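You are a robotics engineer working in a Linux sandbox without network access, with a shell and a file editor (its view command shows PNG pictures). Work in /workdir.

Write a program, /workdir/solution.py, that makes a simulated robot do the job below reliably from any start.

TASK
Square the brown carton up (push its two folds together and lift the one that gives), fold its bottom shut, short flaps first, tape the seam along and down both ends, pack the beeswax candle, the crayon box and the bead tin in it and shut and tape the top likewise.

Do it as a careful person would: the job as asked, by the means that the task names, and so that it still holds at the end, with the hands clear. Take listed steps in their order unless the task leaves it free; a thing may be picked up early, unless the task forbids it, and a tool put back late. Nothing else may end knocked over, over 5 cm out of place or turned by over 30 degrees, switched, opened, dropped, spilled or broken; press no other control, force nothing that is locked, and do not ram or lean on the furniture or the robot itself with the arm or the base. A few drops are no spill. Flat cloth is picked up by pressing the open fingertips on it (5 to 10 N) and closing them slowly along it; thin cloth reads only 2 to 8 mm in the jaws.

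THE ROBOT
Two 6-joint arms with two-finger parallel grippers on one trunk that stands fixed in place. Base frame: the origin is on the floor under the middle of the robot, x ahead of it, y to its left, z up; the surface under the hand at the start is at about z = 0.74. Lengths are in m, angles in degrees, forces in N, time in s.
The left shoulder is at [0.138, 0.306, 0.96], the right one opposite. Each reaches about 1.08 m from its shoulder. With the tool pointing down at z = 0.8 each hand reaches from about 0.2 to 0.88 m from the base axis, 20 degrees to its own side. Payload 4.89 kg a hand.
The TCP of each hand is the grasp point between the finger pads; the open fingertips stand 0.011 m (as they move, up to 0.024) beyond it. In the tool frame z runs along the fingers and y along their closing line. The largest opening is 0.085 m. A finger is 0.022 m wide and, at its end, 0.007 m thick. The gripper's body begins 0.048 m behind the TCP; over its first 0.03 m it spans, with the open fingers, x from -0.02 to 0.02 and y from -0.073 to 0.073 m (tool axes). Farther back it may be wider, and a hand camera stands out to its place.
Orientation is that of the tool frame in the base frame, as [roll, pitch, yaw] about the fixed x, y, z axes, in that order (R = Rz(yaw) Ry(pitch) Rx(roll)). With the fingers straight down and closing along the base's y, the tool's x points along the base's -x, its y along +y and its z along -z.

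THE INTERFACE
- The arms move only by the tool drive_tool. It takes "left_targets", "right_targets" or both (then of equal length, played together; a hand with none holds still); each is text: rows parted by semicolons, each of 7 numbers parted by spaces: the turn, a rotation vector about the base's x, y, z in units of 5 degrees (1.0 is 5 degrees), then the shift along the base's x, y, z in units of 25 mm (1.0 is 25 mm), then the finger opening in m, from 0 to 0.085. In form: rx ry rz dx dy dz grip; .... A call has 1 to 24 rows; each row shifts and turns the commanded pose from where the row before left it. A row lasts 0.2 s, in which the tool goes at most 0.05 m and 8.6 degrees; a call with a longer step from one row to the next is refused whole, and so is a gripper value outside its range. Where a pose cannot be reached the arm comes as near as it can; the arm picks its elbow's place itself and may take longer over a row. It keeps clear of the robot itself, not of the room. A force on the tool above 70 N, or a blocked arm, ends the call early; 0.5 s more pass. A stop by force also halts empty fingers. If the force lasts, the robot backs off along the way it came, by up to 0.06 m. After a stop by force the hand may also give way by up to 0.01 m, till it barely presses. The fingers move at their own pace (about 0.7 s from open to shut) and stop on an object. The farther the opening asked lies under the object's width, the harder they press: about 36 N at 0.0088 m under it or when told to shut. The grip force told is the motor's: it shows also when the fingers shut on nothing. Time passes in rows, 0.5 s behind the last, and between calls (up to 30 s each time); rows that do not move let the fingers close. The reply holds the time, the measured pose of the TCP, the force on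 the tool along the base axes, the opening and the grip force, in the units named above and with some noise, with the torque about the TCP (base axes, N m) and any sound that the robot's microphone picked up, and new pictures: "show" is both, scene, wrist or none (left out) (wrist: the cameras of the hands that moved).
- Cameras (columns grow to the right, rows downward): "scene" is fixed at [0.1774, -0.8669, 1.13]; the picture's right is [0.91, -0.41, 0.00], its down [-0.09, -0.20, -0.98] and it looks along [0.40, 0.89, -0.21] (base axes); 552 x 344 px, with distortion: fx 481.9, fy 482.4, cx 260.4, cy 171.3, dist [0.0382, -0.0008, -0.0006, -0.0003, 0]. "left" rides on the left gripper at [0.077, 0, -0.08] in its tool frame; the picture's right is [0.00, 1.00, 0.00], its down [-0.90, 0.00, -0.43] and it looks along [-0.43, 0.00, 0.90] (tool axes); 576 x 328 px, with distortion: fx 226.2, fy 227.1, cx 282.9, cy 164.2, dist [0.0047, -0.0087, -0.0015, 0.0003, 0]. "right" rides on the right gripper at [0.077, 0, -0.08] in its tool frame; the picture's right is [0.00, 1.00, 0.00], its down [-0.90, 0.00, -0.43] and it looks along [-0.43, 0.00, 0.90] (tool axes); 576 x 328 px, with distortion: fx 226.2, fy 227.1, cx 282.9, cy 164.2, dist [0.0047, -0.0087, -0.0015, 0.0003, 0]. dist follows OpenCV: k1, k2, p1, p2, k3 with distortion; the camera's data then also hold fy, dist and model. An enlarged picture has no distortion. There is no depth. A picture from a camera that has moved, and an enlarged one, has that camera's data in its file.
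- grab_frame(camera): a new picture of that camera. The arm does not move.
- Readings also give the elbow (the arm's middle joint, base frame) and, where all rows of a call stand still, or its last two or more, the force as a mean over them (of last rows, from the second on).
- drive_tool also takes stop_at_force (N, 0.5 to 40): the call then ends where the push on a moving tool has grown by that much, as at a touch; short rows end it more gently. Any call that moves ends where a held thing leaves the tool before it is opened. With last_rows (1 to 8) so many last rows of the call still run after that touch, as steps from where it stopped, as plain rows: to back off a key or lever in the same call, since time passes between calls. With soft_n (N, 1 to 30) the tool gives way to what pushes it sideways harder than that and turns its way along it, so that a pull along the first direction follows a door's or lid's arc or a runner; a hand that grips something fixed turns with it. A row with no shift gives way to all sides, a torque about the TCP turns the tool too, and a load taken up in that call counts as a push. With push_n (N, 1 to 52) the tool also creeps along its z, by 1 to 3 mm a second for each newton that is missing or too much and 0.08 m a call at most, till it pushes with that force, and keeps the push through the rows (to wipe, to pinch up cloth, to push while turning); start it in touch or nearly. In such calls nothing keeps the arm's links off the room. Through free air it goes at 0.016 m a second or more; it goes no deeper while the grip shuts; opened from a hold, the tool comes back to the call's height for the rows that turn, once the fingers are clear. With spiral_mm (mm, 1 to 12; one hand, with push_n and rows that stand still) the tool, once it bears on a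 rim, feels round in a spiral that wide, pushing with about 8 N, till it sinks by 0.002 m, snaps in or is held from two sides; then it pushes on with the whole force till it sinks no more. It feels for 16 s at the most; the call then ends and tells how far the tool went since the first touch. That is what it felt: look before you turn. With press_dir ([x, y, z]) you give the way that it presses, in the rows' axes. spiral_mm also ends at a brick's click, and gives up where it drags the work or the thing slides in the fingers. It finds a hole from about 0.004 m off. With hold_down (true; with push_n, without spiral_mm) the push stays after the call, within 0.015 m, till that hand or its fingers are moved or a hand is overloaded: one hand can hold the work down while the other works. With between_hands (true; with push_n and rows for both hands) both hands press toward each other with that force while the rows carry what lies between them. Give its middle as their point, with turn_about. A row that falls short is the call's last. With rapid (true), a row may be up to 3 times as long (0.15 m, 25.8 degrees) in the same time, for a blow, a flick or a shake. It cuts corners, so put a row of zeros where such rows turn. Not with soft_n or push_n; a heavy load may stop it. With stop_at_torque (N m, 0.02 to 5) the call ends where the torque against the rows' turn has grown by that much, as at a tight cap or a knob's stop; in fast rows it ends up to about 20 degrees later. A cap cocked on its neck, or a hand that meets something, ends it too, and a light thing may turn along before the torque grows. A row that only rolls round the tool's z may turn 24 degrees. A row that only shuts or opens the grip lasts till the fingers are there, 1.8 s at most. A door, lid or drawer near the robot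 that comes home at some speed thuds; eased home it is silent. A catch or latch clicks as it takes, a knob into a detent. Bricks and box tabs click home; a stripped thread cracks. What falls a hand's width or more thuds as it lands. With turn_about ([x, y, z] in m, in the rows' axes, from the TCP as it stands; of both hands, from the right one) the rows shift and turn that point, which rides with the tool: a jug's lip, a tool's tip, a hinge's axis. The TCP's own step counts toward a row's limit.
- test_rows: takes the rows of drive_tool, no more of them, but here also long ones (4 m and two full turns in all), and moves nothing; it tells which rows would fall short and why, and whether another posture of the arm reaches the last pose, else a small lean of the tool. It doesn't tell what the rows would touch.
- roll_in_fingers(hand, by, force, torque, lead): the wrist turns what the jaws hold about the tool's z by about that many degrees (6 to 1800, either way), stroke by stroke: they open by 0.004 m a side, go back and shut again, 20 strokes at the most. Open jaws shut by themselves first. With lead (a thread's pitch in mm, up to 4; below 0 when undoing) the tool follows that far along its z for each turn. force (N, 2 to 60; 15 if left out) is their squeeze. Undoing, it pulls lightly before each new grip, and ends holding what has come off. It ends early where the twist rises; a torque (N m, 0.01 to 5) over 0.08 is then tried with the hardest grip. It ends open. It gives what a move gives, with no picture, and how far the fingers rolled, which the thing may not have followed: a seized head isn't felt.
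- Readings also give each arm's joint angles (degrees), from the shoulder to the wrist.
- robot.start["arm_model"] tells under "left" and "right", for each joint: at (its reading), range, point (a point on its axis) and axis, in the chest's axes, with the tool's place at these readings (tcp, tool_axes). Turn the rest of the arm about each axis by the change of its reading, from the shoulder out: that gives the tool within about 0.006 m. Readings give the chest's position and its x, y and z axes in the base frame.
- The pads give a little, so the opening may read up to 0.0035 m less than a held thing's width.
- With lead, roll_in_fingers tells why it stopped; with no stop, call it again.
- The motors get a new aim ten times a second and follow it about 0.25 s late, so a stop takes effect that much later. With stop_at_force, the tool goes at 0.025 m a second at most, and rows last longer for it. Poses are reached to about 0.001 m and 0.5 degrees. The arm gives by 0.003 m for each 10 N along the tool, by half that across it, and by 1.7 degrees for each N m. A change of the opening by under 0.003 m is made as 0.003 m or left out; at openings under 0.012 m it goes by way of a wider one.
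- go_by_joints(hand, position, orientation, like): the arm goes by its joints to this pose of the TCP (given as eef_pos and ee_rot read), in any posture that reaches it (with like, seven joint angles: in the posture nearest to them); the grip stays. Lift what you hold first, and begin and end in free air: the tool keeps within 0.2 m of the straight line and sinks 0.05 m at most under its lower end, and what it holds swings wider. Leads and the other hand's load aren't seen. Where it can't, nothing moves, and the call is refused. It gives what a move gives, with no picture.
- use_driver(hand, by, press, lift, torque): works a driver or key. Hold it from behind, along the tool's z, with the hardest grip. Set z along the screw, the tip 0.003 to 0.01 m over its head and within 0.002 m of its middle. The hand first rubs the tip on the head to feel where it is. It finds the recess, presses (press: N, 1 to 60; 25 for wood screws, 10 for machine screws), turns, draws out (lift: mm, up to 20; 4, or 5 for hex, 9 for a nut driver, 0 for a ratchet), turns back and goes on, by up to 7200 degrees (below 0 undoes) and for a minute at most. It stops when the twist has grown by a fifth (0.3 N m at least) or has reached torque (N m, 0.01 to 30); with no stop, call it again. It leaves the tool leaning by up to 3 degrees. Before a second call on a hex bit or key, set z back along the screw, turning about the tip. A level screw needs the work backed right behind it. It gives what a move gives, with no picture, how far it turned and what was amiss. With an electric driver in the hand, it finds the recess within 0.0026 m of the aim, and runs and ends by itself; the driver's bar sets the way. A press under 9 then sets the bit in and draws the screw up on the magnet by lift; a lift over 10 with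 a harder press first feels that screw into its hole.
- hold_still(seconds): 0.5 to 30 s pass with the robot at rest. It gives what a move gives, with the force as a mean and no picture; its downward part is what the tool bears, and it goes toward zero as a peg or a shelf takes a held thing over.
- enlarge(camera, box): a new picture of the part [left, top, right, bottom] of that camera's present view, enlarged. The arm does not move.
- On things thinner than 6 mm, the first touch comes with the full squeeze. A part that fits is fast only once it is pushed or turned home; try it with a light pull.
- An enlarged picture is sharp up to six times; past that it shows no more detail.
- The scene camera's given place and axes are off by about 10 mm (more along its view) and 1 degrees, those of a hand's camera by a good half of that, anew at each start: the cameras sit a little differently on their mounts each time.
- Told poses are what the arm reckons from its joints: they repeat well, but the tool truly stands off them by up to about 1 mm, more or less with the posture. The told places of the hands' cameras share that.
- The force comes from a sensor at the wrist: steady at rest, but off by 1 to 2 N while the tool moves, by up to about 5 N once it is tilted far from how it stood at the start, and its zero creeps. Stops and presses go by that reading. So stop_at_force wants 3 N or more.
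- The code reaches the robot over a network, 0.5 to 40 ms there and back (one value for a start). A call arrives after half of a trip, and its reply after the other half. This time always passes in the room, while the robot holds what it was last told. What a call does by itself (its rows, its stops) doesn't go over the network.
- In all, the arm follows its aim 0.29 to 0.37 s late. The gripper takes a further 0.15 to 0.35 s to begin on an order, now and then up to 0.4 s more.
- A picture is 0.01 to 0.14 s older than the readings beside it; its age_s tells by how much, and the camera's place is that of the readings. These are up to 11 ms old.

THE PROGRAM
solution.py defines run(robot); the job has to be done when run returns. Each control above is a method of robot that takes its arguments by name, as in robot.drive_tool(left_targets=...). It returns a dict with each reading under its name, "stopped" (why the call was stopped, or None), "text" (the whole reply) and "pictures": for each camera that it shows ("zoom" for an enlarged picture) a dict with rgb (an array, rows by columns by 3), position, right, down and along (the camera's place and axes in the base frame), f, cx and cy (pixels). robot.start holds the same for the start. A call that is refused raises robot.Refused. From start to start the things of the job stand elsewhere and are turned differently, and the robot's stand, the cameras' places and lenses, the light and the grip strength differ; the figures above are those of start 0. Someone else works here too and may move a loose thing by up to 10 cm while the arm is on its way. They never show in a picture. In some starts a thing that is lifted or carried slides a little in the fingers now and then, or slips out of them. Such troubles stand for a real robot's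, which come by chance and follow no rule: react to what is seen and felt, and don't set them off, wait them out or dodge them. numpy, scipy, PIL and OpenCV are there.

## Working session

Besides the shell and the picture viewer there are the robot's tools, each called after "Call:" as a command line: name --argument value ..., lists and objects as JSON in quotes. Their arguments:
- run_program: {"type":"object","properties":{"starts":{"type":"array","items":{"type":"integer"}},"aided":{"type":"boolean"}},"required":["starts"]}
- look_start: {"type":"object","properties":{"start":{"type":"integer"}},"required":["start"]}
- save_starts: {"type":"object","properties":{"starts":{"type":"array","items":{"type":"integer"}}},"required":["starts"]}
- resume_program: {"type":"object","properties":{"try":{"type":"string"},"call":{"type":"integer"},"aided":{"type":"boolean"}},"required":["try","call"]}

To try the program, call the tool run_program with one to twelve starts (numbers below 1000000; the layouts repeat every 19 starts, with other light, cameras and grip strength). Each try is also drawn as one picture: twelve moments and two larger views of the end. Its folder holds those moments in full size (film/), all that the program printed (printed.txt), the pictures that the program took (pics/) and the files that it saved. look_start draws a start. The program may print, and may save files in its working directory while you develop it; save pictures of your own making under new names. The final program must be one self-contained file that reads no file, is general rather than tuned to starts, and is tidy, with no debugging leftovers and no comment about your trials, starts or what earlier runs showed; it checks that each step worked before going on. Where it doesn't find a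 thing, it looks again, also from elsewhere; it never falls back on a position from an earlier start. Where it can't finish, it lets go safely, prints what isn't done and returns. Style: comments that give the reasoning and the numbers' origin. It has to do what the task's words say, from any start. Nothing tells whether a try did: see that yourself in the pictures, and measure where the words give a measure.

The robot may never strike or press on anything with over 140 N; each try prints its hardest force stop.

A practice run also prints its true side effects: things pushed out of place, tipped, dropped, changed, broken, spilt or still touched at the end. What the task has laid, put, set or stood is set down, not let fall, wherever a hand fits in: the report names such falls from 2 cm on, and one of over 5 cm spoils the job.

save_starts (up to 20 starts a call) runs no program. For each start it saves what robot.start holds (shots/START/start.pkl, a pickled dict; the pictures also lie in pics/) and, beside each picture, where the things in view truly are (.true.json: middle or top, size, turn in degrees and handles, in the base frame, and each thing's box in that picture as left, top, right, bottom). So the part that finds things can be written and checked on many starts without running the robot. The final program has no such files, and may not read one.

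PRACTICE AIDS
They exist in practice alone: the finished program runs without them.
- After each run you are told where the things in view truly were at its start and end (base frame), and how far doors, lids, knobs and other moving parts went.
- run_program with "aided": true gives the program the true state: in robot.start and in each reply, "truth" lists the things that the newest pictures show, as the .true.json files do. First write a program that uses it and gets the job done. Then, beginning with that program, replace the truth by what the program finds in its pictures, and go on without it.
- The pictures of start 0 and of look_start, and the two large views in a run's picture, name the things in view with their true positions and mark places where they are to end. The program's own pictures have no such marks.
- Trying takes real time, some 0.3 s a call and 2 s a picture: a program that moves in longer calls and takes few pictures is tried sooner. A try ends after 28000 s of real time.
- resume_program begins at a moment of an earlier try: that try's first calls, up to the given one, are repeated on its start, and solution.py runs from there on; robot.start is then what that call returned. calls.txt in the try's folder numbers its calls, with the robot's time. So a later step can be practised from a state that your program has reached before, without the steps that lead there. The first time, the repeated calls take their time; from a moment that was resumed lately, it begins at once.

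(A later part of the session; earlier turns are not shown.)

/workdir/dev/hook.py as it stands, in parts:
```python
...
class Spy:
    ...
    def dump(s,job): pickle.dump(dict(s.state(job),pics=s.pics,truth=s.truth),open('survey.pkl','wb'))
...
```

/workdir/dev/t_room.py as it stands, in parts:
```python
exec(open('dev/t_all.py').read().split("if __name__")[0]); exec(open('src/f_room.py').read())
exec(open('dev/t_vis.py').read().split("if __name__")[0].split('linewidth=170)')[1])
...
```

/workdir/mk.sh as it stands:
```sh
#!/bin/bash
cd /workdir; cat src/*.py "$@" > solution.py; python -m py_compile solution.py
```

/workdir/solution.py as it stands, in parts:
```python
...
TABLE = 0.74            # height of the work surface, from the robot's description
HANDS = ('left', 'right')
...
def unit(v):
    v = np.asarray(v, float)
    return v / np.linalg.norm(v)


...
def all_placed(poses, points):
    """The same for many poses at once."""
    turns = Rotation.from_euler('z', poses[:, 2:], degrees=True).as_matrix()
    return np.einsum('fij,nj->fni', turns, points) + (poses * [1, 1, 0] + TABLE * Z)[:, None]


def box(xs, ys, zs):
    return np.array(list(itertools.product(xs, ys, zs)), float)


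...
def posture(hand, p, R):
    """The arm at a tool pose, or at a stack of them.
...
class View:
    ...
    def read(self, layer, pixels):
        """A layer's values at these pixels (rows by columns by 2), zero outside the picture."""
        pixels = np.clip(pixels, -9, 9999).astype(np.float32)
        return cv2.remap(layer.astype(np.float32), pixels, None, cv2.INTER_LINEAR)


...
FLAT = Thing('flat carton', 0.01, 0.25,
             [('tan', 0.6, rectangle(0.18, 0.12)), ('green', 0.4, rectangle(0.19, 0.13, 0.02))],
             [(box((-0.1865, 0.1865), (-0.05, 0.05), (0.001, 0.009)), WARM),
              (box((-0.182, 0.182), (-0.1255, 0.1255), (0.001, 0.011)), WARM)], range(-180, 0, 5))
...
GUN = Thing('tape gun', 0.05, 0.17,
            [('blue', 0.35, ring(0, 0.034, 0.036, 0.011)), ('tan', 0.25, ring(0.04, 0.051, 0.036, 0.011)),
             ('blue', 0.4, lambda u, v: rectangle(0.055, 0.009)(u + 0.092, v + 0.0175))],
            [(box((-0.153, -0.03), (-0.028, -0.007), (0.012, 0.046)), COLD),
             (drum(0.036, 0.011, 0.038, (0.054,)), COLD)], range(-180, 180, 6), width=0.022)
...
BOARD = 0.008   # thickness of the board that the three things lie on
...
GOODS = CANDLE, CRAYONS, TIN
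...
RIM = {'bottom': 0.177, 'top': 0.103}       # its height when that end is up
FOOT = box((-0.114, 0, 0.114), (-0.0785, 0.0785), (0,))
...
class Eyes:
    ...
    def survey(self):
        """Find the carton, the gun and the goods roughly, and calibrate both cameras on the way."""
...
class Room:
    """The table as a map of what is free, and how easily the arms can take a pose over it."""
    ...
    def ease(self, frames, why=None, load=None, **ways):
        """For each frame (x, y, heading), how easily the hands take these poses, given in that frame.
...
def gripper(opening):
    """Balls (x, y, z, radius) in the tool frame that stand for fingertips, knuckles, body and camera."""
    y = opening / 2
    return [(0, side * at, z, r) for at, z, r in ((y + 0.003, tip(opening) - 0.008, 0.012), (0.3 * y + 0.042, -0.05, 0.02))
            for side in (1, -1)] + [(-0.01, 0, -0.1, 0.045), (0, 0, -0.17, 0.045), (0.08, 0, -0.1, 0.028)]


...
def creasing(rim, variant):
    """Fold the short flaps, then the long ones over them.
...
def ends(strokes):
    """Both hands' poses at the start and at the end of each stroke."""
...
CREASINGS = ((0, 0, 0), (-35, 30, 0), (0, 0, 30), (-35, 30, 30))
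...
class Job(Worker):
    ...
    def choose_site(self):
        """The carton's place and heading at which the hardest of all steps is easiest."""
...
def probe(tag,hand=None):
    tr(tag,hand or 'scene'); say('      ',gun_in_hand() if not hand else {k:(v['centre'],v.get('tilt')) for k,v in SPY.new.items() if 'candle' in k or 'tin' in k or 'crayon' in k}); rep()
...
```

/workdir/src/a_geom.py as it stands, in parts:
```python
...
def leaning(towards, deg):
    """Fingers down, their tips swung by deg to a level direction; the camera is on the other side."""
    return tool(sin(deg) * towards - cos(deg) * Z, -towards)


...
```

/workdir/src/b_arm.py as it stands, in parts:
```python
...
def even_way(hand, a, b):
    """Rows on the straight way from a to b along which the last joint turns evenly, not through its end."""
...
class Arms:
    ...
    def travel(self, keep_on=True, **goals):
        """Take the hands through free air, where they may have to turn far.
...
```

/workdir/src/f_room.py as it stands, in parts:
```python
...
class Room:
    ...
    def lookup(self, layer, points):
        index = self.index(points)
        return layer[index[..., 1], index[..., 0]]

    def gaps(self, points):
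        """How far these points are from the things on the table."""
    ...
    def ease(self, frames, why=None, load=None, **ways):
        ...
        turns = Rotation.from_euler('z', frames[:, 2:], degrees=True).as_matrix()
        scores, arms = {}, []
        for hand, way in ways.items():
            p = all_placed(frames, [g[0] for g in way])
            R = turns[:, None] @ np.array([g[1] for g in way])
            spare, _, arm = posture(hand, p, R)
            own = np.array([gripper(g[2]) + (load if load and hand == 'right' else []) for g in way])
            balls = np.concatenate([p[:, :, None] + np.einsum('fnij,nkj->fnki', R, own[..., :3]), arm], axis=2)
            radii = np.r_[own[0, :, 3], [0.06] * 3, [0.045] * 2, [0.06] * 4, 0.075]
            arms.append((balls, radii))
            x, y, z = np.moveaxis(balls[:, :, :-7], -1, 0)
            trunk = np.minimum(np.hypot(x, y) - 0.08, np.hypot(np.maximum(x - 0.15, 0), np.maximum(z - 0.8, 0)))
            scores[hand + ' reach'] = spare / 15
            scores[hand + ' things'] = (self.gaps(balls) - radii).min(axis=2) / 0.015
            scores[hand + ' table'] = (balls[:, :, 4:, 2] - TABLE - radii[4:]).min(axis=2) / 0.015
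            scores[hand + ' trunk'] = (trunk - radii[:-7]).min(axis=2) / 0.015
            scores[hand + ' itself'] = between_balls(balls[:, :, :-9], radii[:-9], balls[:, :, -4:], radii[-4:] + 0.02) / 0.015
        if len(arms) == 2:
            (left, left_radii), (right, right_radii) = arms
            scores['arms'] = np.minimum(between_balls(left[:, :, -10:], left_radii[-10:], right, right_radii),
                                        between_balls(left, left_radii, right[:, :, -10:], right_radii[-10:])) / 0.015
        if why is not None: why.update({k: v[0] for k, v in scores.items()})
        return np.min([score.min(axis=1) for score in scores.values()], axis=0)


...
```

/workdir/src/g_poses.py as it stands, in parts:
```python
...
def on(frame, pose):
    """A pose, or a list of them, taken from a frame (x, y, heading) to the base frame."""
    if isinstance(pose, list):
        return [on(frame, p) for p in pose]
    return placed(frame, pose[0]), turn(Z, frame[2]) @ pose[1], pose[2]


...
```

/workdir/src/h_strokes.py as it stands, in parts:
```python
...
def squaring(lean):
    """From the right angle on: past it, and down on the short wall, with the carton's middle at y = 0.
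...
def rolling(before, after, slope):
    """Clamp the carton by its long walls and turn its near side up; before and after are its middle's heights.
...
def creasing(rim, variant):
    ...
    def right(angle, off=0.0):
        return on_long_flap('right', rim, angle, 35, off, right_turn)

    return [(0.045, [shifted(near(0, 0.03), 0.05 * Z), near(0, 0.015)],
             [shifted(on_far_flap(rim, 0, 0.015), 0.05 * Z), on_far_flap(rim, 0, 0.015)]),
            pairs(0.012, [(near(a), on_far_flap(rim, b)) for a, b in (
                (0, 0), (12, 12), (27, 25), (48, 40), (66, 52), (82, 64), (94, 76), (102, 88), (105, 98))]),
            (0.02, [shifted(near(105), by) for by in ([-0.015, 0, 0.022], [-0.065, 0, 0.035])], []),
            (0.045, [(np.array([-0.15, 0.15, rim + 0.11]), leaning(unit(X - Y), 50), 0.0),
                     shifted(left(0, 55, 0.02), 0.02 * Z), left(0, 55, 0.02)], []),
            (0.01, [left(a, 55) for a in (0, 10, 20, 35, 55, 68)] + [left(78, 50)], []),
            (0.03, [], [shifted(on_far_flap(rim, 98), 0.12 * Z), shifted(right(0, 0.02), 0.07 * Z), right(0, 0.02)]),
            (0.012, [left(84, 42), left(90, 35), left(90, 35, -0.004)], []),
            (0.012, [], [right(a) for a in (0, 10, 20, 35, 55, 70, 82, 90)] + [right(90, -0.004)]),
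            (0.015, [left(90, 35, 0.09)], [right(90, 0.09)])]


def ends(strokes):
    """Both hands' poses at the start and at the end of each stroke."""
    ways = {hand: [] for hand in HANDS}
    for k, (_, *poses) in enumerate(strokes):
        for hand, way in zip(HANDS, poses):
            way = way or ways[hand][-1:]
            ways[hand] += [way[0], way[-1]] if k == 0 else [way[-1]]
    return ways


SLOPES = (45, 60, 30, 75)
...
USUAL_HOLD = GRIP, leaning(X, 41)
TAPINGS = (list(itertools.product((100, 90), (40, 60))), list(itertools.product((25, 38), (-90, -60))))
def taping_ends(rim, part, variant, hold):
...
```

View /workdir/m.png

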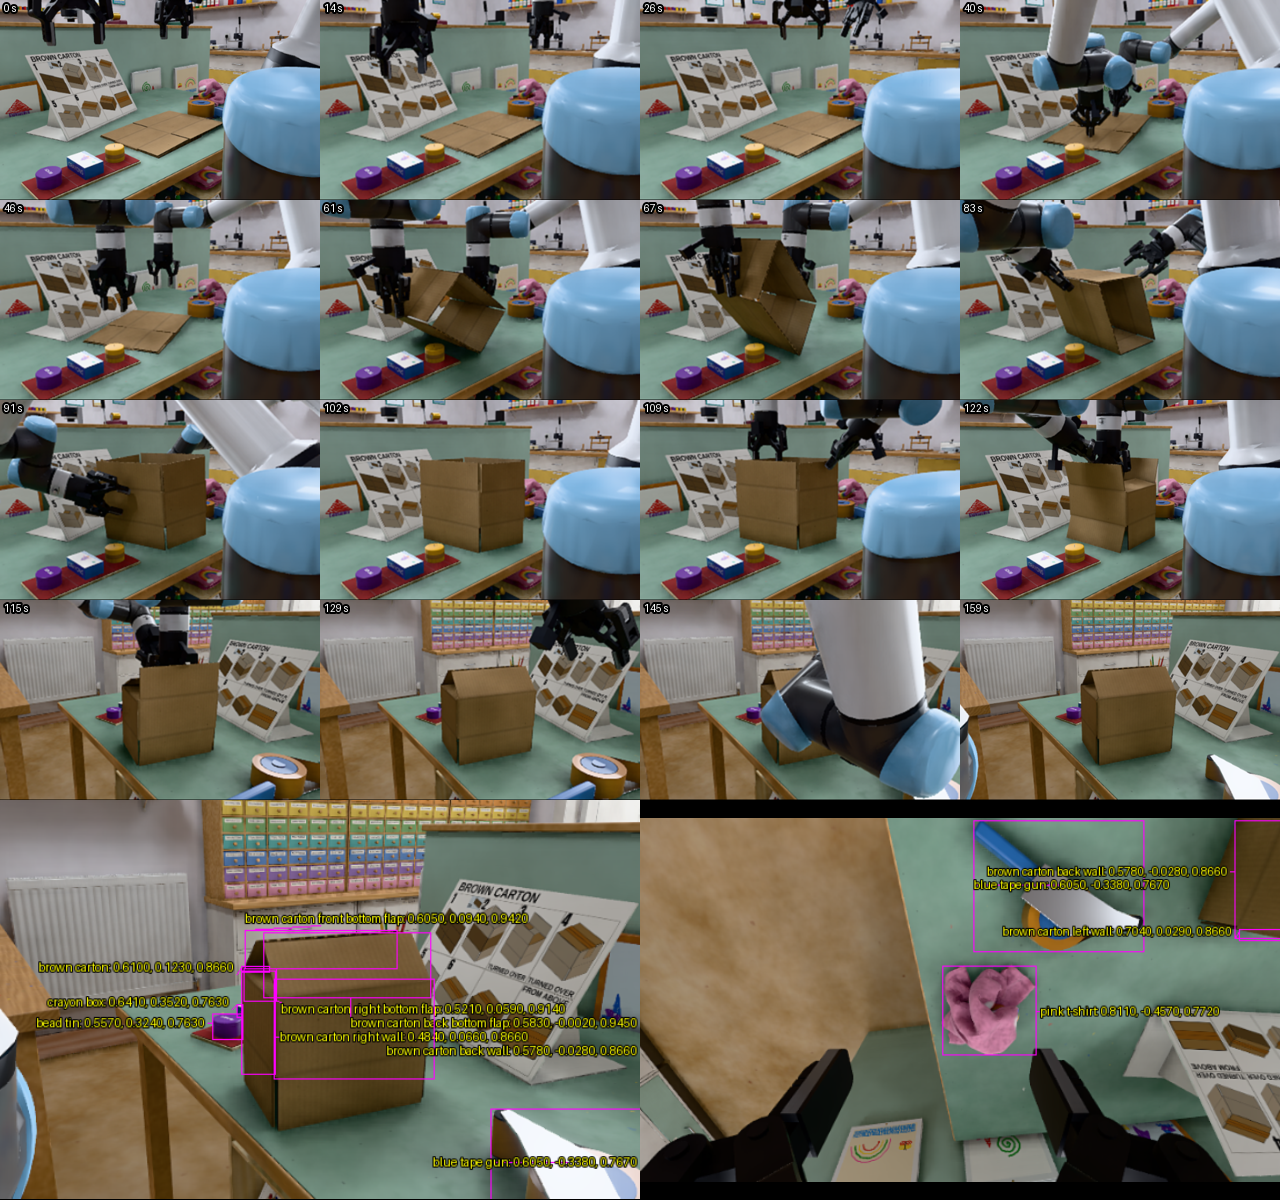

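```bash
cd /workdir && cat dev/e22.py | head -50; cat > /tmp/t8.py <<'E'
import sys,os; os.chdir('/tmp'); sys.path.insert(0,'/workdir')
from solution import *
def load(t):
    D=pickle.load(open(f'/workdir/runs/{t}/survey.pkl','rb')); room=Room.__new__(Room); room.__dict__.update(D['room']); return D,room
if __name__=='__main__':
  for t,end in (('039_start25','top'),('039_start27','bottom')):
    D,room=load(t); print(D['job']['carton'])
    why={}; room.ease(np.zeros(3),why,**{h:[(D['aim'][h][0]-TABLE*Z,*D['aim'][h][1:])] for h in HANDS}); print({k:round(float(v[0]),1) for k,v in why.items()})
    for h in HANDS: print(h,D['aim'][h][0],D['aim'][h][1][:,2],posture(h,*D['aim'][h][:2])[2])
    for v in CREASINGS:
        why={}; e=room.ease(D['job']['carton'],why,**ends(creasing(RIM[end],v))); print(v,e,{k:(round(float(v.min()),1),int(v.argmin())) for k,v in why.items() if v.min()<2.5})
E
python /tmp/t8.py
```

```text
def main(job):
    rng=np.random.default_rng(1); out=[]
    job.arms.travel(left=(np.array([0.5,0.65,1.05]),leaning(X,0),0.085),right=(np.array([0.55,-0.1,1.05]),leaning(X,0),0.085))
    for hand in ('right','left'):
        if hand=='left': job.arms.travel(right=(np.array([0.5,-0.65,1.05]),leaning(X,0),0.085),left=(np.array([0.55,0.1,1.05]),leaning(X,0),0.085))
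        a=job.arms.aim[hand]; n=0
        while n<220:
            p=rng.uniform([0.2,-0.3,0.8],[0.55,0.3,1.15])+[0,0.1*SIDE[hand],0]
            R=leaning(level(rng.uniform(-70,70)-30*SIDE[hand]),rng.uniform(0,90))
            if hand=='right' and rng.random()<0.5: R=with_roller(p,rng.uniform(20,60),USUAL_HOLD)[1]
            way=rolled_way(hand,a,(p,R,0.05),8)
            if min(slack(hand,*w[:2]) for w in way)<4: continue
            b=posture(hand,p,R)[2]
            if b[:2,0].min()>0.27: continue
            n+=1; rows=[]; q=a
            for w in way:
                rows.append(' '.join('%.5f'%v for v in np.r_[np.degrees(Rotation.from_matrix(w[1]@q[1].T).as_rotvec())/5,(w[0]-q[0])/0.025,0.05])); q=w
            r=SPY.r.test_rows(**{hand+'_targets':'; '.join(rows)})
            out.append((hand,way,r['text']))
    pickle.dump(out,open('probe.pkl','wb'))
[ 0.5547  0.1493 -0.8457]
{'left reach': -0.1, 'left things': 11.7, 'left table': 9.7, 'left trunk': 10.7, 'left itself': 5.0, 'right reach': 4.5, 'right things': 10.2, 'right table': 9.7, 'right trunk': 22.7, 'right itself': 27.1, 'arms': 7.5}
left [0.4042 0.1988 0.9151] [ 0.6539 -0.2198 -0.7239] [[0.2459 0.252  1.0903]
 [0.1742 0.2643 1.0217]
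 [0.197  0.3964 1.0217]
 [0.1533 0.4039 1.1307]
 [0.1097 0.4114 1.2396]
 [0.0288 0.2894 1.3849]
 [0.0317 0.2889 1.2404]
 [0.0345 0.2884 1.1002]
 [0.0372 0.2879 0.96  ]
 [0.06   0.42   0.96  ]]
right [0.5545 0.1313 0.8428] [ 0.  0. -1.] [[ 0.5545  0.1313  1.0848]
 [ 0.4754  0.0702  1.0848]
 [ 0.5573 -0.0359  1.0848]
 [ 0.4759 -0.0988  1.1418]
 [ 0.3945 -0.1616  1.1988]
 [ 0.204  -0.1394  1.2748]
 [ 0.1272 -0.1988  1.1678]
 [ 0.0526 -0.2564  1.0639]
 [-0.0219 -0.314   0.96  ]
 [ 0.06   -0.42    0.96  ]]
(0, 0, 0) [1.469] {'left reach': (1.5, 3)}
(-35, 30, 0) [0.4368] {'left reach': (0.4, 3)}
(0, 0, 30) [1.469] {'left reach': (1.5, 3)}
(-35, 30, 30) [0.4368] {'left reach': (0.4, 3)}
[ 0.652  -0.3451  0.7636]
{'left reach': 3.7, 'left things': 20.7, 'left table': 9.7, 'left trunk': 15.3, 'left itself': 27.4, 'right reach': 4.4, 'right things': 16.1, 'right table': 9.7, 'right trunk': 38.4, 'right itself': 27.2, 'arms': 3.2}
left [ 0.4853 -0.3505  1.0414] [ 0.5314 -0.3616 -0.766 ] [[ 0.3567 -0.263   1.2268]
 [ 0.3128 -0.1974  1.1653]
 [ 0.4241 -0.1228  1.1653]
 [ 0.3614 -0.0295  1.1999]
 [ 0.2988  0.0639  1.2345]
 [ 0.1041  0.1137  1.2807]
 [ 0.0513  0.1925  1.1716]
 [-0.      0.2689  1.0658]
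 [-0.0513  0.3454  0.96  ]
 [ 0.06    0.42    0.96  ]]
right [ 0.7336 -0.3652  1.0394] [ 0.007   0.0122 -0.9999] [[ 0.7319 -0.3682  1.2814]
 [ 0.6327 -0.3559  1.2808]
 [ 0.6162 -0.4889  1.2808]
 [ 0.5012 -0.4746  1.3009]
 [ 0.3862 -0.4604  1.3209]
 [ 0.2493 -0.3084  1.3477]
 [ 0.1906 -0.3011  1.2159]
 [ 0.1335 -0.2941  1.0879]
 [ 0.0765 -0.287   0.96  ]
 [ 0.06   -0.42    0.96  ]]
(0, 0, 0) [-1.5578] {'left reach': (2.1, 9), 'arms': (-1.6, 0)}
(-35, 30, 0) [1.9252] {'arms': (1.9, 2)}
(0, 0, 30) [-1.5578] {'left reach': (2.1, 9), 'arms': (-1.6, 0)}
(-35, 30, 30) [1.9252] {'arms': (1.9, 2)}
```

```bash
cd /workdir && cat > dev/e23.py <<'E'
def raw_arms(l,r):
    room=Room.__new__(Room); room.gaps=lambda p:np.ones(p.shape[:-1]); why={}
    room.ease(np.zeros(3),why,left=[(g[0]-TABLE*Z,g[1],g[2]) for g in l],right=[(g[0]-TABLE*Z,g[1],g[2]) for g in r]); return why
def main(job):
    rng=np.random.default_rng(1); out=[]
    job.arms.travel(left=(np.array([0.5,0.45,1.15]),leaning(X,0),0.0),right=(np.array([0.5,-0.65,1.15]),leaning(X,0),0.085))
    a=job.arms.aim; n=0
    cands=[ends(creasing(rim,v)) for rim in RIM.values() for v in CREASINGS]+[taping_ends(rim,part,v,USUAL_HOLD) for rim in RIM.values() for part,vs in enumerate(TAPINGS) for v in vs]
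    while n<300:
        c=cands[rng.integers(len(cands))]; k=rng.integers(len(c['left'])); frame=rng.uniform([0.5,-0.45,-40],[0.78,0.25,30])
        goal={h:on(frame,c[h][k]) for h in HANDS}
        goal={h:(g[0]+rng.normal(0,0.02,3),Rotation.from_rotvec(rng.normal(0,0.15,3)).as_matrix()@g[1],a[h][2]) for h,g in goal.items()}
        w=raw_arms([goal['left']],[goal['right']])
        if not -1<w['arms'][0]<5 or min(v[0] for k,v in w.items() if k!='arms')<0.7: continue
        ways={h:even_way(h,a[h],goal[h]) for h in HANDS}
        ways={h:[w[int(round(i))] for i in np.linspace(0,len(w)-1,9)[1:]] for h,w in ways.items()}
        w=raw_arms(ways['left'],ways['right'])
        if w['arms'].argmin()!=7 or min(v.min() for k,v in w.items() if k!='arms')<0.5: continue
        n+=1; texts={}
        for h in HANDS:
            rows=[]; q=a[h]
            for g in ways[h]:
                rows.append(' '.join('%.5f'%v for v in np.r_[np.degrees(Rotation.from_matrix(g[1]@q[1].T).as_rotvec())/5,(g[0]-q[0])/0.025,g[2]])); q=g
            texts[h+'_targets']='; '.join(rows)
        r=SPY.r.test_rows(**texts)
        out.append((ways,{k:v for k,v in r.items()},w['arms'][-1]))
    pickle.dump(out,open('probe.pkl','wb')); os._exit if 0 else 0
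    SPY.dump=lambda j:0
E
./mk.sh dev/hook.py dev/e23.py
```

```text
(no output)
```

Call:
run_program --starts '[19]' --aided true

```text
start 19: the program ran to its end; ended at 12 s after 301 calls; force stops 0; side effects: none; picture: runs/040_start19/film.png
truly, at the start (base frame, m): brown carton middle [0.681, 0.166, 0.742], turned -95.0 degrees; beeswax candle middle [0.693, 0.388, 0.765], turned -3.0 degrees; brown carton inside top [0.636, 0.169, 0.818], turned -95.0 degrees; crayon box middle [0.697, 0.475, 0.763], turned -3.0 degrees; bead tin middle [0.701, 0.563, 0.763], turned -3.0 degrees; brown carton back bottom flap middle [0.58, 0.024, 0.751], turned to 0.0 degrees (shut 90.0, open 0.0); brown carton right bottom flap middle [0.581, -0.012, 0.744], turned to -0.0 degrees (shut 90.0, open 0.0); brown carton back wall middle [0.668, 0.016, 0.751], turned to 178.0 degrees (shut 90.0, open 0.0); brown carton right wall middle [0.666, -0.019, 0.744], turned to 2.0 degrees (shut 90.0, open 0.0); red project board middle [0.697, 0.475, 0.744], turned -3.0 degrees; brown carton right top flap middle [0.75, -0.026, 0.744], turned to -0.0 degrees (shut 90.0, open 0.0); brown carton back top flap middle [0.757, 0.009, 0.751], turned to 0.0 degrees (shut 90.0, open 0.0); blue tape gun middle [0.707, -0.202, 0.769], turned -1.0 degrees; brown carton front bottom flap middle [0.592, 0.173, 0.742], turned to 0.0 degrees (shut 90.0, open 0.0); brown carton left bottom flap middle [0.599, 0.208, 0.748], turned to 0.0 degrees (shut 90.0, open 0.0); brown carton left wall middle [0.684, 0.201, 0.748], turned to 2.0 degrees (shut 90.0, open 0.0)
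truly, at the end (base frame, m): brown carton middle [0.681, 0.166, 0.742], turned -95.0 degrees; beeswax candle middle [0.693, 0.388, 0.765], turned -3.0 degrees; brown carton inside top [0.636, 0.169, 0.818], turned -95.0 degrees; crayon box middle [0.697, 0.475, 0.763], turned -3.0 degrees; bead tin middle [0.701, 0.563, 0.763], turned -3.0 degrees
truly, parts that move: brown carton back bottom flap turns from 90 (shut) to 0 (open) degrees: 0 at the start, 0 to 0 on the way, 0 at the end; brown carton right bottom flap turns from 90 (shut) to 0 (open) degrees: -0 at the start, -0 to -0 on the way, -0 at the end; brown carton back wall turns from 90 (shut) to 0 (open) degrees: 178 at the start, 178 to 178 on the way, 178 at the end; brown carton right wall turns from 90 (shut) to 0 (open) degrees: 2 at the start, 2 to 2 on the way, 2 at the end; brown carton right top flap turns from 90 (shut) to 0 (open) degrees: -0 at the start, -0 to -0 on the way, -0 at the end; brown carton back top flap turns from 90 (shut) to 0 (open) degrees: 0 at the start, 0 to 0 on the way, 0 at the end; brown carton front bottom flap turns from 90 (shut) to 0 (open) degrees: 0 at the start, 0 to 0 on the way, 0 at the end; brown carton left bottom flap turns from 90 (shut) to 0 (open) degrees: 0 at the start, 0 to 0 on the way, 0 at the end
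```

```bash
cd /workdir && cat > /tmp/t9.py <<'E'
import sys,os; os.chdir('/tmp'); sys.path.insert(0,'/workdir')
from solution import *
P=pickle.load(open('/workdir/runs/040_start19/probe.pkl','rb'))
print(P[0][1]); print([p[1] for p in P if 'other arm' in p[1]['text']][0])
bad=np.array(['other arm' in p[1]['text'] for p in P]); e=np.array([p[2] for p in P])
print(bad.sum(), np.sort(e[bad])[-25:].round(1), np.sort(e[~bad])[:25].round(1))
names=['tip','kn','tip','kn','body','body2','cam','wrist','w2','fend','f.3','f.6','elb','u.66','u.33','sh','base']
def balls(h,g):
    own=np.array(gripper(g[2])); return np.r_[g[0]+own[:,:3]@g[1].T,posture(h,*g[:2])[2]],np.r_[own[:,3],[0.06]*3,[0.045]*2,[0.06]*4,0.075]
from collections import defaultdict
G=defaultdict(list)
for p,b in zip(P,bad):
    (l,lr),(r,rr)=(balls(h,p[0][h][-1]) for h in HANDS); d=np.linalg.norm(l[:,None]-r[None],axis=2)-lr[:,None]-rr; d[:7,:7]=9
    i,j=np.unravel_index(d.argmin(),d.shape); G[names[i],names[j]].append((round(d[i,j]*1000),bool(b)))
for k,v in G.items(): print(k,' '.join(f"{d}{'X' if b else ''}" for d,b in sorted(v)))
E
python /tmp/t9.py
```

```text
{'stopped': None, 'text': 'every row is in reach', 'every row is in reach': '', 'truth': [{'name': 'brown carton', 'centre': [0.681, 0.166, 0.742], 'size': [0.22, 0.101, 0.004], 'yaw': -95.0, 'tilt': 0, 'foot_top_z': [0.74, 0.743]}, {'name': 'beeswax candle', 'centre': [0.693, 0.388, 0.765], 'size': [0.05, 0.05, 0.035], 'yaw': -3.0, 'tilt': 0, 'foot_top_z': [0.748, 0.783]}, {'name': 'brown carton inside', 'top': [0.636, 0.169, 0.818], 'size': [0.208, 0.138], 'yaw': -95.0}, {'name': 'crayon box', 'centre': [0.697, 0.475, 0.763], 'size': [0.085, 0.05, 0.03], 'yaw': -3.0, 'tilt': 0, 'foot_top_z': [0.748, 0.778]}, {'name': 'bead tin', 'centre': [0.701, 0.563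, 0.763], 'size': [0.054, 0.054, 0.03], 'yaw': -3.0, 'tilt': 0, 'foot_top_z': [0.748, 0.778]}], 'pictures': {}}
{'stopped': None, 'text': 'left hand would fall short: row 8 (row 8: the arm would meet the other arm; short by 0.012 m and 1.0 degrees; another posture of the arm reaches the last pose)', 'left hand would fall short': 'row 8 (row 8: the arm would meet the other arm; short by 0.012 m and 1.0 degrees; another posture of the arm reaches the last pose)', 'truth': [{'name': 'brown carton', 'centre': [0.681, 0.166, 0.742], 'size': [0.22, 0.101, 0.004], 'yaw': -95.0, 'tilt': 0, 'foot_top_z': [0.74, 0.743]}, {'name': 'beeswax candle', 'centre': [0.693, 0.388, 0.765], 'size': [0.05, 0.05, 0.035], 'yaw': -3.0, 'tilt': 0, 'foot_top_z': [0.748, 0.783]}, {'name': 'brown carton inside', 'top': [0.636, 0.169, 0.818], 'size': [0.208, 0.138], 'yaw': -95.0}, {'name': 'crayon box', 'centre': [0.697, 0.475, 0.763], 'size': [0.085, 0.05, 0.03], 'yaw': -3.0, 'tilt': 0, 'foot_top_z': [0.748, 0.778]}, {'name': 'bead tin', 'centre': [0.701, 0.563, 0.763], 'size': [0.054, 0.054, 0.03], 'yaw': -3.0, 'tilt': 0, 'foot_top_z': [0.748, 0.778]}], 'pictures': {}}
34 [-0.5 -0.4 -0.3 -0.3 -0.2  0.   0.1  0.1  0.2  0.2  0.2  0.4  0.5  0.5  0.6  0.7  0.8  0.9  1.   1.   1.5  1.6  1.8  2.1  2.4] [-0.7 -0.7 -0.4 -0.2 -0.2 -0.1 -0.1 -0.1 -0.1 -0.1 -0.1 -0.  -0.  -0.   0.   0.1  0.2  0.3  0.4  0.4  0.4  0.5  0.5  0.5  0.5]
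('u.33', 'wrist') -12X -3 -1 8 31 35
('body', 'w2') -11 11 11 16 16 22 23 25 28 36 39 39 40 42 42 47 48 50 52 53 61 62 63 65 68 70 70 73 73 74 74
('wrist', 'w2') -2 -1 0 0 6 7 7 9 17 22 26 28 29 30 31 32 33 34 35 38 43 44 46 47 51 51 51 51 55 56 57 58 58 58 59 65 66 66 68 69 72 74 74
('wrist', 'u.66') -11 -10X -2X 1X 3X 7 8 8X 17 18 23 29 29 35 37 37X 42 42 44 46 50 50 50 51 53 58 64 64 67 67 68 69 73
('w2', 'kn') 37 37 44 63
('u.66', 'cam') 11 17 20 21 37 38 39 60 62 73
('w2', 'u.33') -15X -12X -8X -7 -1 2 8 8 11 11 12 12 14 14 24 29 29 33 33 38 53 55 56 57 66 68 69 72 72 72
('wrist', 'kn') 18 20 47 48 52 52 58 61 69 69 71 72 72 73
('u.66', 'wrist') -1 7 11 30 33 37
('body2', 'w2') -2 -1 -1 2X 6 20 20 41 44 66
('w2', 'tip') 35 56 65 75
('w2', 'u.66') -8X -8X 7X 21 26 37 72
('wrist', 'u.33') -15X -4X -1 4 13X 19 23 27 29 32X 34 37 42 46 46 49 51 51 56 57 57 61 75
('w2', 'sh') 0X 2X 25 54 61
('wrist', 'tip') 2 39 57 58
('body', 'wrist') 13 34 41 42 42 48 49 57 59 68 69 69 75
('fend', 'kn') 38 63
('wrist', 'cam') 16 59 63 67 67 69 72
('wrist', 'elb') -11X -5X 3X 10X 23 28 31 34 51 55 62 63 69 71 74
('wrist', 'sh') -6X 9X 15X 22X 47 51 52
('elb', 'wrist') 15X 41
('wrist', 'f.6') 23 24 38 47 54
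('elb', 'cam') 12X 24X 51 54
('u.33', 'cam') 17 35 54
('w2', 'wrist') 33 69
('sh', 'cam') 36
('wrist', 'wrist') 13 62
('wrist', 'f.3') -10X 7X
('wrist', 'body2') 22 55
('w2', 'cam') 74
('sh', 'wrist') 27X
('kn', 'wrist') 60
```

```bash
cd /workdir && cat >> /tmp/t9.py <<'E'
print('----')
def chain(h,g):
    b=posture(h,*g[:2])[2]; z=g[1][:,2]; off=b[8]-b[9]; 
    L=lambda a,c,n=12:np.linspace(a,c,n)
    return {'grip':L(g[0]-0.05*z,g[0]-0.17*z),'w3':L(g[0]-0.17*z,b[0]),'w2':L(b[0],b[1]),'w1':L(b[1],b[2]),'fore':L(b[2],b[5]-off,30),'elb':L(b[5]-off,b[5]),'up':L(b[5],b[8],30),'sh':L(b[8],b[9]),'cam':np.array([g[0]+g[1]@[0.08,0,-0.1]]),'back':np.array([b[0]-0.06*z]),'tip':np.array([g[0]])}
D,_=pickle.load(open('/workdir/runs/039_start27/survey.pkl','rb')),0
goals=[{h:p[0][h][-1] for h in HANDS} for p in P]+[D['aim']]; B=np.r_[bad,True]
rows=[]
for g in goals:
    l,r=(chain(h,g[h]) for h in HANDS)
    rows.append({(a,b):np.linalg.norm(l[a][:,None]-r[b][None],axis=2).min() for a in l for b in r})
keys=list(rows[0]); M=np.array([[r[k] for k in keys] for r in rows])
okmin=M[~B].min(0)
print({k:round(v*1000) for k,v in zip(keys,okmin) if v<0.17})
for m,g in zip(M[B],np.array(goals)[B]):
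    o=np.argsort(m-okmin)[:3]; print([(keys[i],round(m[i]*1000),round(okmin[i]*1000)) for i in o])
E
python /tmp/t9.py | sed -n '/----/,$p' | cut -c1-1500
```

```text
----
{('grip', 'grip'): 61, ('grip', 'w3'): 87, ('grip', 'w2'): 95, ('grip', 'w1'): 95, ('grip', 'fore'): 133, ('grip', 'up'): 160, ('grip', 'sh'): 167, ('grip', 'cam'): 109, ('grip', 'back'): 157, ('grip', 'tip'): 59, ('w3', 'grip'): 106, ('w3', 'w3'): 107, ('w3', 'w2'): 100, ('w3', 'w1'): 100, ('w3', 'fore'): 112, ('w3', 'elb'): 143, ('w3', 'up'): 107, ('w3', 'sh'): 157, ('w3', 'cam'): 104, ('w3', 'back'): 151, ('w3', 'tip'): 94, ('w2', 'grip'): 122, ('w2', 'w3'): 127, ('w2', 'w2'): 118, ('w2', 'w1'): 118, ('w2', 'fore'): 112, ('w2', 'elb'): 143, ('w2', 'up'): 92, ('w2', 'sh'): 145, ('w2', 'cam'): 104, ('w2', 'back'): 151, ('w2', 'tip'): 93, ('w1', 'grip'): 133, ('w1', 'w3'): 150, ('w1', 'w2'): 153, ('w1', 'up'): 93, ('w1', 'sh'): 145, ('w1', 'cam'): 103, ('w1', 'tip'): 104, ('fore', 'grip'): 145, ('fore', 'cam'): 103, ('fore', 'tip'): 133, ('elb', 'w3'): 161, ('elb', 'w2'): 161, ('elb', 'cam'): 138, ('elb', 'back'): 157, ('up', 'grip'): 106, ('up', 'w3'): 93, ('up', 'w2'): 96, ('up', 'w1'): 143, ('up', 'cam'): 97, ('up', 'back'): 124, ('sh', 'grip'): 163, ('sh', 'w3'): 163, ('sh', 'w2'): 167, ('sh', 'cam'): 124, ('sh', 'back'): 159, ('cam', 'grip'): 150, ('cam', 'tip'): 151, ('back', 'grip'): 129, ('back', 'w3'): 129, ('back', 'w2'): 118, ('back', 'w1'): 118, ('back', 'fore'): 104, ('back', 'elb'): 96, ('back', 'up'): 64, ('back', 'sh'): 139, ('back', 'cam'): 116, ('back', 'back'): 155, ('back', 'tip'): 148, ('tip', 'grip'): 38, ('tip', 'w3'): 108, ('tip', 'w2'): 138, ('tip', '
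[(('w2', 'elb'), 157, 143), (('w3', 'elb'), 157, 143), (('grip', 'elb'), 201, 176)]
[(('w3', 'sh'), 136, 157), (('w2', 'sh'), 134, 145), (('back', 'sh'), 137, 139)]
[(('back', 'up'), 39, 64), (('w3', 'up'), 94, 107), (('w2', 'up'), 93, 92)]
[(('back', 'up'), 67, 64), (('w3', 'up'), 115, 107), (('w2', 'elb'), 156, 143)]
[(('tip', 'w1'), 133, 138), (('tip', 'w2'), 133, 138), (('back', 'up'), 68, 64)]
[(('elb', 'w3'), 134, 161), (('elb', 'w2'), 135, 161), (('elb', 'grip'), 146, 172)]
[(('elb', 'cam'), 100, 138), (('elb', 'grip'), 170, 172), (('up', 'cam'), 100, 97)]
[(('w2', 'elb'), 150, 143), (('w3', 'elb'), 150, 143), (('back', 'up'), 74, 64)]
[(('fore', 'elb'), 226, 261), (('fore', 'up'), 212, 221), (('back', 'elb'), 91, 96)]
[(('w2', 'sh'), 122, 145), (('w1', 'sh'), 122, 145), (('fore', 'sh'), 256, 259)]
[(('back', 'up'), 59, 64), (('w3', 'up'), 113, 107), (('w2', 'up'), 101, 92)]
[(('w2', 'sh'), 120, 145), (('w1', 'sh'), 120, 145), (('fore', 'sh'), 248, 259)]
[(('fore', 'up'), 193, 221), (('fore', 'elb'), 250, 261), (('w1', 'up'), 97, 93)]
[(('w3', 'w2'), 107, 100), (('w3', 'w1'), 107, 100), (('w1', 'w1'), 185, 174)]
[(('fore', 'up'), 181, 221), (('fore', 'elb'), 269, 261), (('w1', 'up'), 105, 93)]
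[(('back', 'up'), 38, 64), (('w3', 'up'), 97, 107), (('w2', 'up'), 97, 92)]
[(('back', 'sh'), 58, 139), (('w3', 'sh'), 114, 157), (('w2', 'sh'), 111, 145)]
[(('back', 'elb'), 74, 96), (('w2', 'elb'), 130, 143), (('w3', 'elb'), 130, 143)]
[(('fore', 'w2'), 131, 175), (('fore', 'w1'), 131, 175), (('w1', 'w1'), 131, 174)]
[(('back', 'up'), 59, 64), (('fore', 'up'), 224, 221), (('w3', 'up'), 110, 107)]
[(('sh', 'w1'), 132, 180), (('sh', 'w2'), 129, 167), (('sh', 'fore'), 248, 283)]
[(('w2', 'elb'), 115, 143), (('w3', 'elb'), 115, 143), (('w1', 'elb'), 154, 179)]
[(('w2', 'elb'), 123, 143), (('w3', 'elb'), 123, 143), (('grip', 'elb'), 169, 176)]
[(('fore', 'w2'), 147, 175), (('fore', 'w1'), 147, 175), (('w1', 'w1'), 147, 174)]
[(('w2', 'sh'), 122, 145), (('w1', 'sh'), 122, 145), (('back', 'sh'), 132, 139)]
[(('cam', 'elb'), 182, 222), (('w2', 'elb'), 109, 143), (('w3', 'elb'), 109, 143)]
[(('back', 'sh'), 98, 139), (('w3', 'sh'), 142, 157), (('w2', 'sh'), 142, 145)]
[(('fore', 'elb'), 229, 261), (('fore', 'up'), 190, 221), (('w2', 'up'), 100, 92)]
[(('back', 'elb'), 68, 96), (('fore', 'elb'), 234, 261), (('w3', 'elb'), 122, 143)]
[(('elb', 'cam'), 112, 138), (('up', 'cam'), 90, 97), (('elb', 'tip'), 199, 203)]
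[(('back', 'sh'), 98, 139), (('w3', 'sh'), 135, 157), (('w2', 'sh'), 135, 145)]
[(('sh', 'up'), 398, 443), (('sh', 'elb'), 398, 443), (('sh', 'back'), 125, 159)]
[(('back', 'sh'), 93, 139), (('w3', 'sh'), 129, 157), (('w2', 'sh'), 129, 145)]
[(('back', 'sh'), 124, 139), (('w2', 'sh'), 150, 145), (('w3', 'sh'), 163, 157)]
[(('w2', 'elb'), 168, 143), (('w3', 'elb'), 168, 143), (('back', 'elb'), 126, 96)]
```

```bash
cd /workdir && python - <<'E'
s=open('src/f_room.py').read()
s=s.replace("[0.045] * 2, [0.06] * 4, 0.075]","[0.05] * 2, 0.105, 0.08, 0.08, 0.085, 0.095]     # the last five with the robot's own margin")
s=s.replace("radii[-4:] + 0.02)","radii[-4:])")
open('src/f_room.py','w').write(s)
s=open('src/h_strokes.py').read()
s=s.replace("""    for k, (_, *poses) in enumerate(strokes):
        for hand, way in zip(HANDS, poses):
            way = way or ways[hand][-1:]
            ways[hand] += [way[0], way[-1]] if k == 0 else [way[-1]]
""","""    for _, *poses in strokes:
        for hand, way in zip(HANDS, poses):
            way = way or ways[hand][-1:]
            ways[hand] += [way[0], way[-1]]
""")
s=s.replace("leaning(unit(X - Y), 50), 0.0)","leaning(unit(X - Y), 25), 0.0)")
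open('src/h_strokes.py','w').write(s)
E
./mk.sh dev/hook.py; cat > /tmp/t6.py <<'E'
import sys,os; os.chdir('/tmp'); sys.path.insert(0,'/workdir')
import solution as S
from solution import *
RO=pickle.load(open('/workdir/dev/rooms.pkl','rb')); sites=pickle.load(open('/workdir/dev/sites.pkl','rb'))
S.log=lambda *a:print(*map(fmt,a))
def job(L):
    j=Job.__new__(Job); j.room=Room.__new__(Room); j.room.__dict__.update(RO[L][0]); T=RO[L][1]
    j.places={t:T[t.name] for t in (FLAT,GUN)}; j.places.update({t:np.r_[T[t.name],BOARD] for t in GOODS}); return j
def steps():
        steps = {f'tape {e} {part}':[taping_ends(rim, part, v, USUAL_HOLD) for v in variants] for e,rim in RIM.items() for part, variants in enumerate(TAPINGS)}
        steps.update({f'roll {heights}':[ends(rolling(*heights, slope)) for slope in SLOPES] for heights in ((0.1135, 0.0555), (0.12, 0.12))})
        steps['sq']=[ends(squaring(lean)) for lean in (0, 30)]
        steps.update({f'crease {e}':[ends(creasing(rim, variant)) for variant in CREASINGS] for e,rim in RIM.items()}); return steps
def show(j,site,below=9):
        print('site',site)
        for n,vs in steps().items():
            o=[]
            for w in vs:
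                why={}; e=j.room.ease(site,why,**w)[0]; k=min(why,key=lambda k:why[k].min()); o.append((e,f'{e:.1f}({k}#{why[k].argmin()})'))
            if max(o)[0]<below: print('  ',n,*[x[1] for x in sorted(o)[::-1][:3]])
if __name__=='__main__':
  for L in map(int,sys.argv[1:]):
    j=job(L); t=time.time(); j.site=j.choose_site(); print(L,time.time()-t); show(j,j.site,1.0)
E
python /tmp/t6.py 8 13 6; cat > /tmp/t10.py <<'E'
from t6 import *
j=job(8)
sites = box(np.arange(-0.2, 0.21, 0.01), np.arange(-0.2, 0.21, 0.02), range(-50, 31, 10)) + j.places[FLAT] * [1, 1, 0]
feet = all_placed(sites, FOOT)
ease = np.minimum(j.room.lookup(j.room.to_edge, feet) / 0.02, j.room.gaps(feet) / 0.03).min(axis=1)
sites=sites[ease>0.45]; E=np.array([np.max([j.room.ease(sites,**w) for w in vs],axis=0) for vs in steps().values()])
for h in (-40,-30,-20,-10,0,10):
    k=np.where(sites[:,2]==h,E.min(0),-99).argmax(); show(j,sites[k],0.8)
E
cd /tmp && python t10.py
```

```text
site ease -0.1124 1 [0.6551, -0.344, 0.0]
8 1.0681414604187012
site [ 0.6551 -0.344   0.    ]
   tape bottom 0 0.4(arms#0) 0.0(arms#0) -3.9(arms#0)
   tape top 1 0.6(right reach#2) 0.6(right reach#2) -3.2(right itself#2)
   roll (0.1135, 0.0555) 0.9(right things#8) -0.3(left table#2) -1.3(right things#8)
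   roll (0.12, 0.12) 0.9(right reach#2) 0.6(right things#8) 0.1(left table#2)
   crease bottom -0.1(arms#0) -0.1(arms#0) -2.8(arms#0)
site ease 1.2492 27 [0.7371, -0.1093, 0.0]
13 2.6873252391815186
site [ 0.7371 -0.1093  0.    ]
site ease 0.9806 22 [0.5545, 0.1503, 0.0]
6 2.035888671875
site [0.5545 0.1503 0.    ]
   tape top 0 0.9(right things#0) 0.9(right things#0) -0.5(right things#0)
site [  0.6051  -0.344  -40.    ]
   tape bottom 1 -0.1(right reach#2) -0.3(right itself#2) -2.4(left reach#0)
   tape top 1 -1.2(right itself#2) -1.6(right itself#2) -2.0(left reach#0)
   roll (0.1135, 0.0555) -2.8(right trunk#1) -4.5(left reach#10) -6.2(left reach#10)
   roll (0.12, 0.12) -3.3(left reach#10) -5.1(left reach#10) -6.8(left reach#10)
   sq -1.7(left reach#5) -2.6(left reach#5)
site [  0.6551  -0.304  -30.    ]
   tape bottom 1 -0.2(right reach#2) -1.3(left reach#0) -1.9(right itself#2)
   tape top 1 -1.2(right itself#2) -1.2(right itself#2) -3.2(right itself#2)
   roll (0.1135, 0.0555) -1.3(left reach#10) -3.0(left reach#10) -4.7(left reach#10)
   roll (0.12, 0.12) -1.9(left reach#10) -3.6(left reach#10) -5.3(left reach#10)
   sq -0.5(left reach#5) -2.1(left reach#5)
site [  0.6951  -0.344  -20.    ]
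   tape bottom 1 -0.7(right reach#2) -1.7(left reach#0) -7.4(right itself#2)
   tape top 1 -1.3(right itself#2) -1.3(left reach#0) -7.2(right itself#2)
   roll (0.1135, 0.0555) -1.2(right things#2) -2.5(left reach#10) -4.1(left reach#10)
   roll (0.12, 0.12) -1.3(left reach#10) -3.0(left reach#10) -4.6(left reach#10)
   sq -0.9(left reach#1) -3.4(left reach#5)
site [  0.6551  -0.404  -10.    ]
   tape top 1 0.1(right reach#2) 0.1(right reach#2) -3.9(right itself#2)
   roll (0.1135, 0.0555) 0.6(left reach#6) -0.3(left table#2) -1.7(right things#8)
   roll (0.12, 0.12) 0.5(left reach#10) 0.2(left table#2) -1.7(left reach#10)
site [ 0.6451 -0.324   0.    ]
   tape bottom 0 0.6(arms#0) 0.4(arms#0) -2.8(arms#0)
   tape top 1 0.3(right reach#2) 0.3(right reach#2) -3.1(right itself#2)
   crease bottom 0.4(arms#0) 0.4(arms#0) -2.5(arms#0)
site [ 0.6351 -0.324  10.    ]
   tape bottom 0 -0.9(arms#0) -1.6(arms#0) -4.1(arms#0)
   crease bottom -0.8(arms#0) -0.8(arms#0) -2.9(arms#0)
   crease top 0.6(arms#0) 0.6(arms#0) -1.5(arms#0)
```

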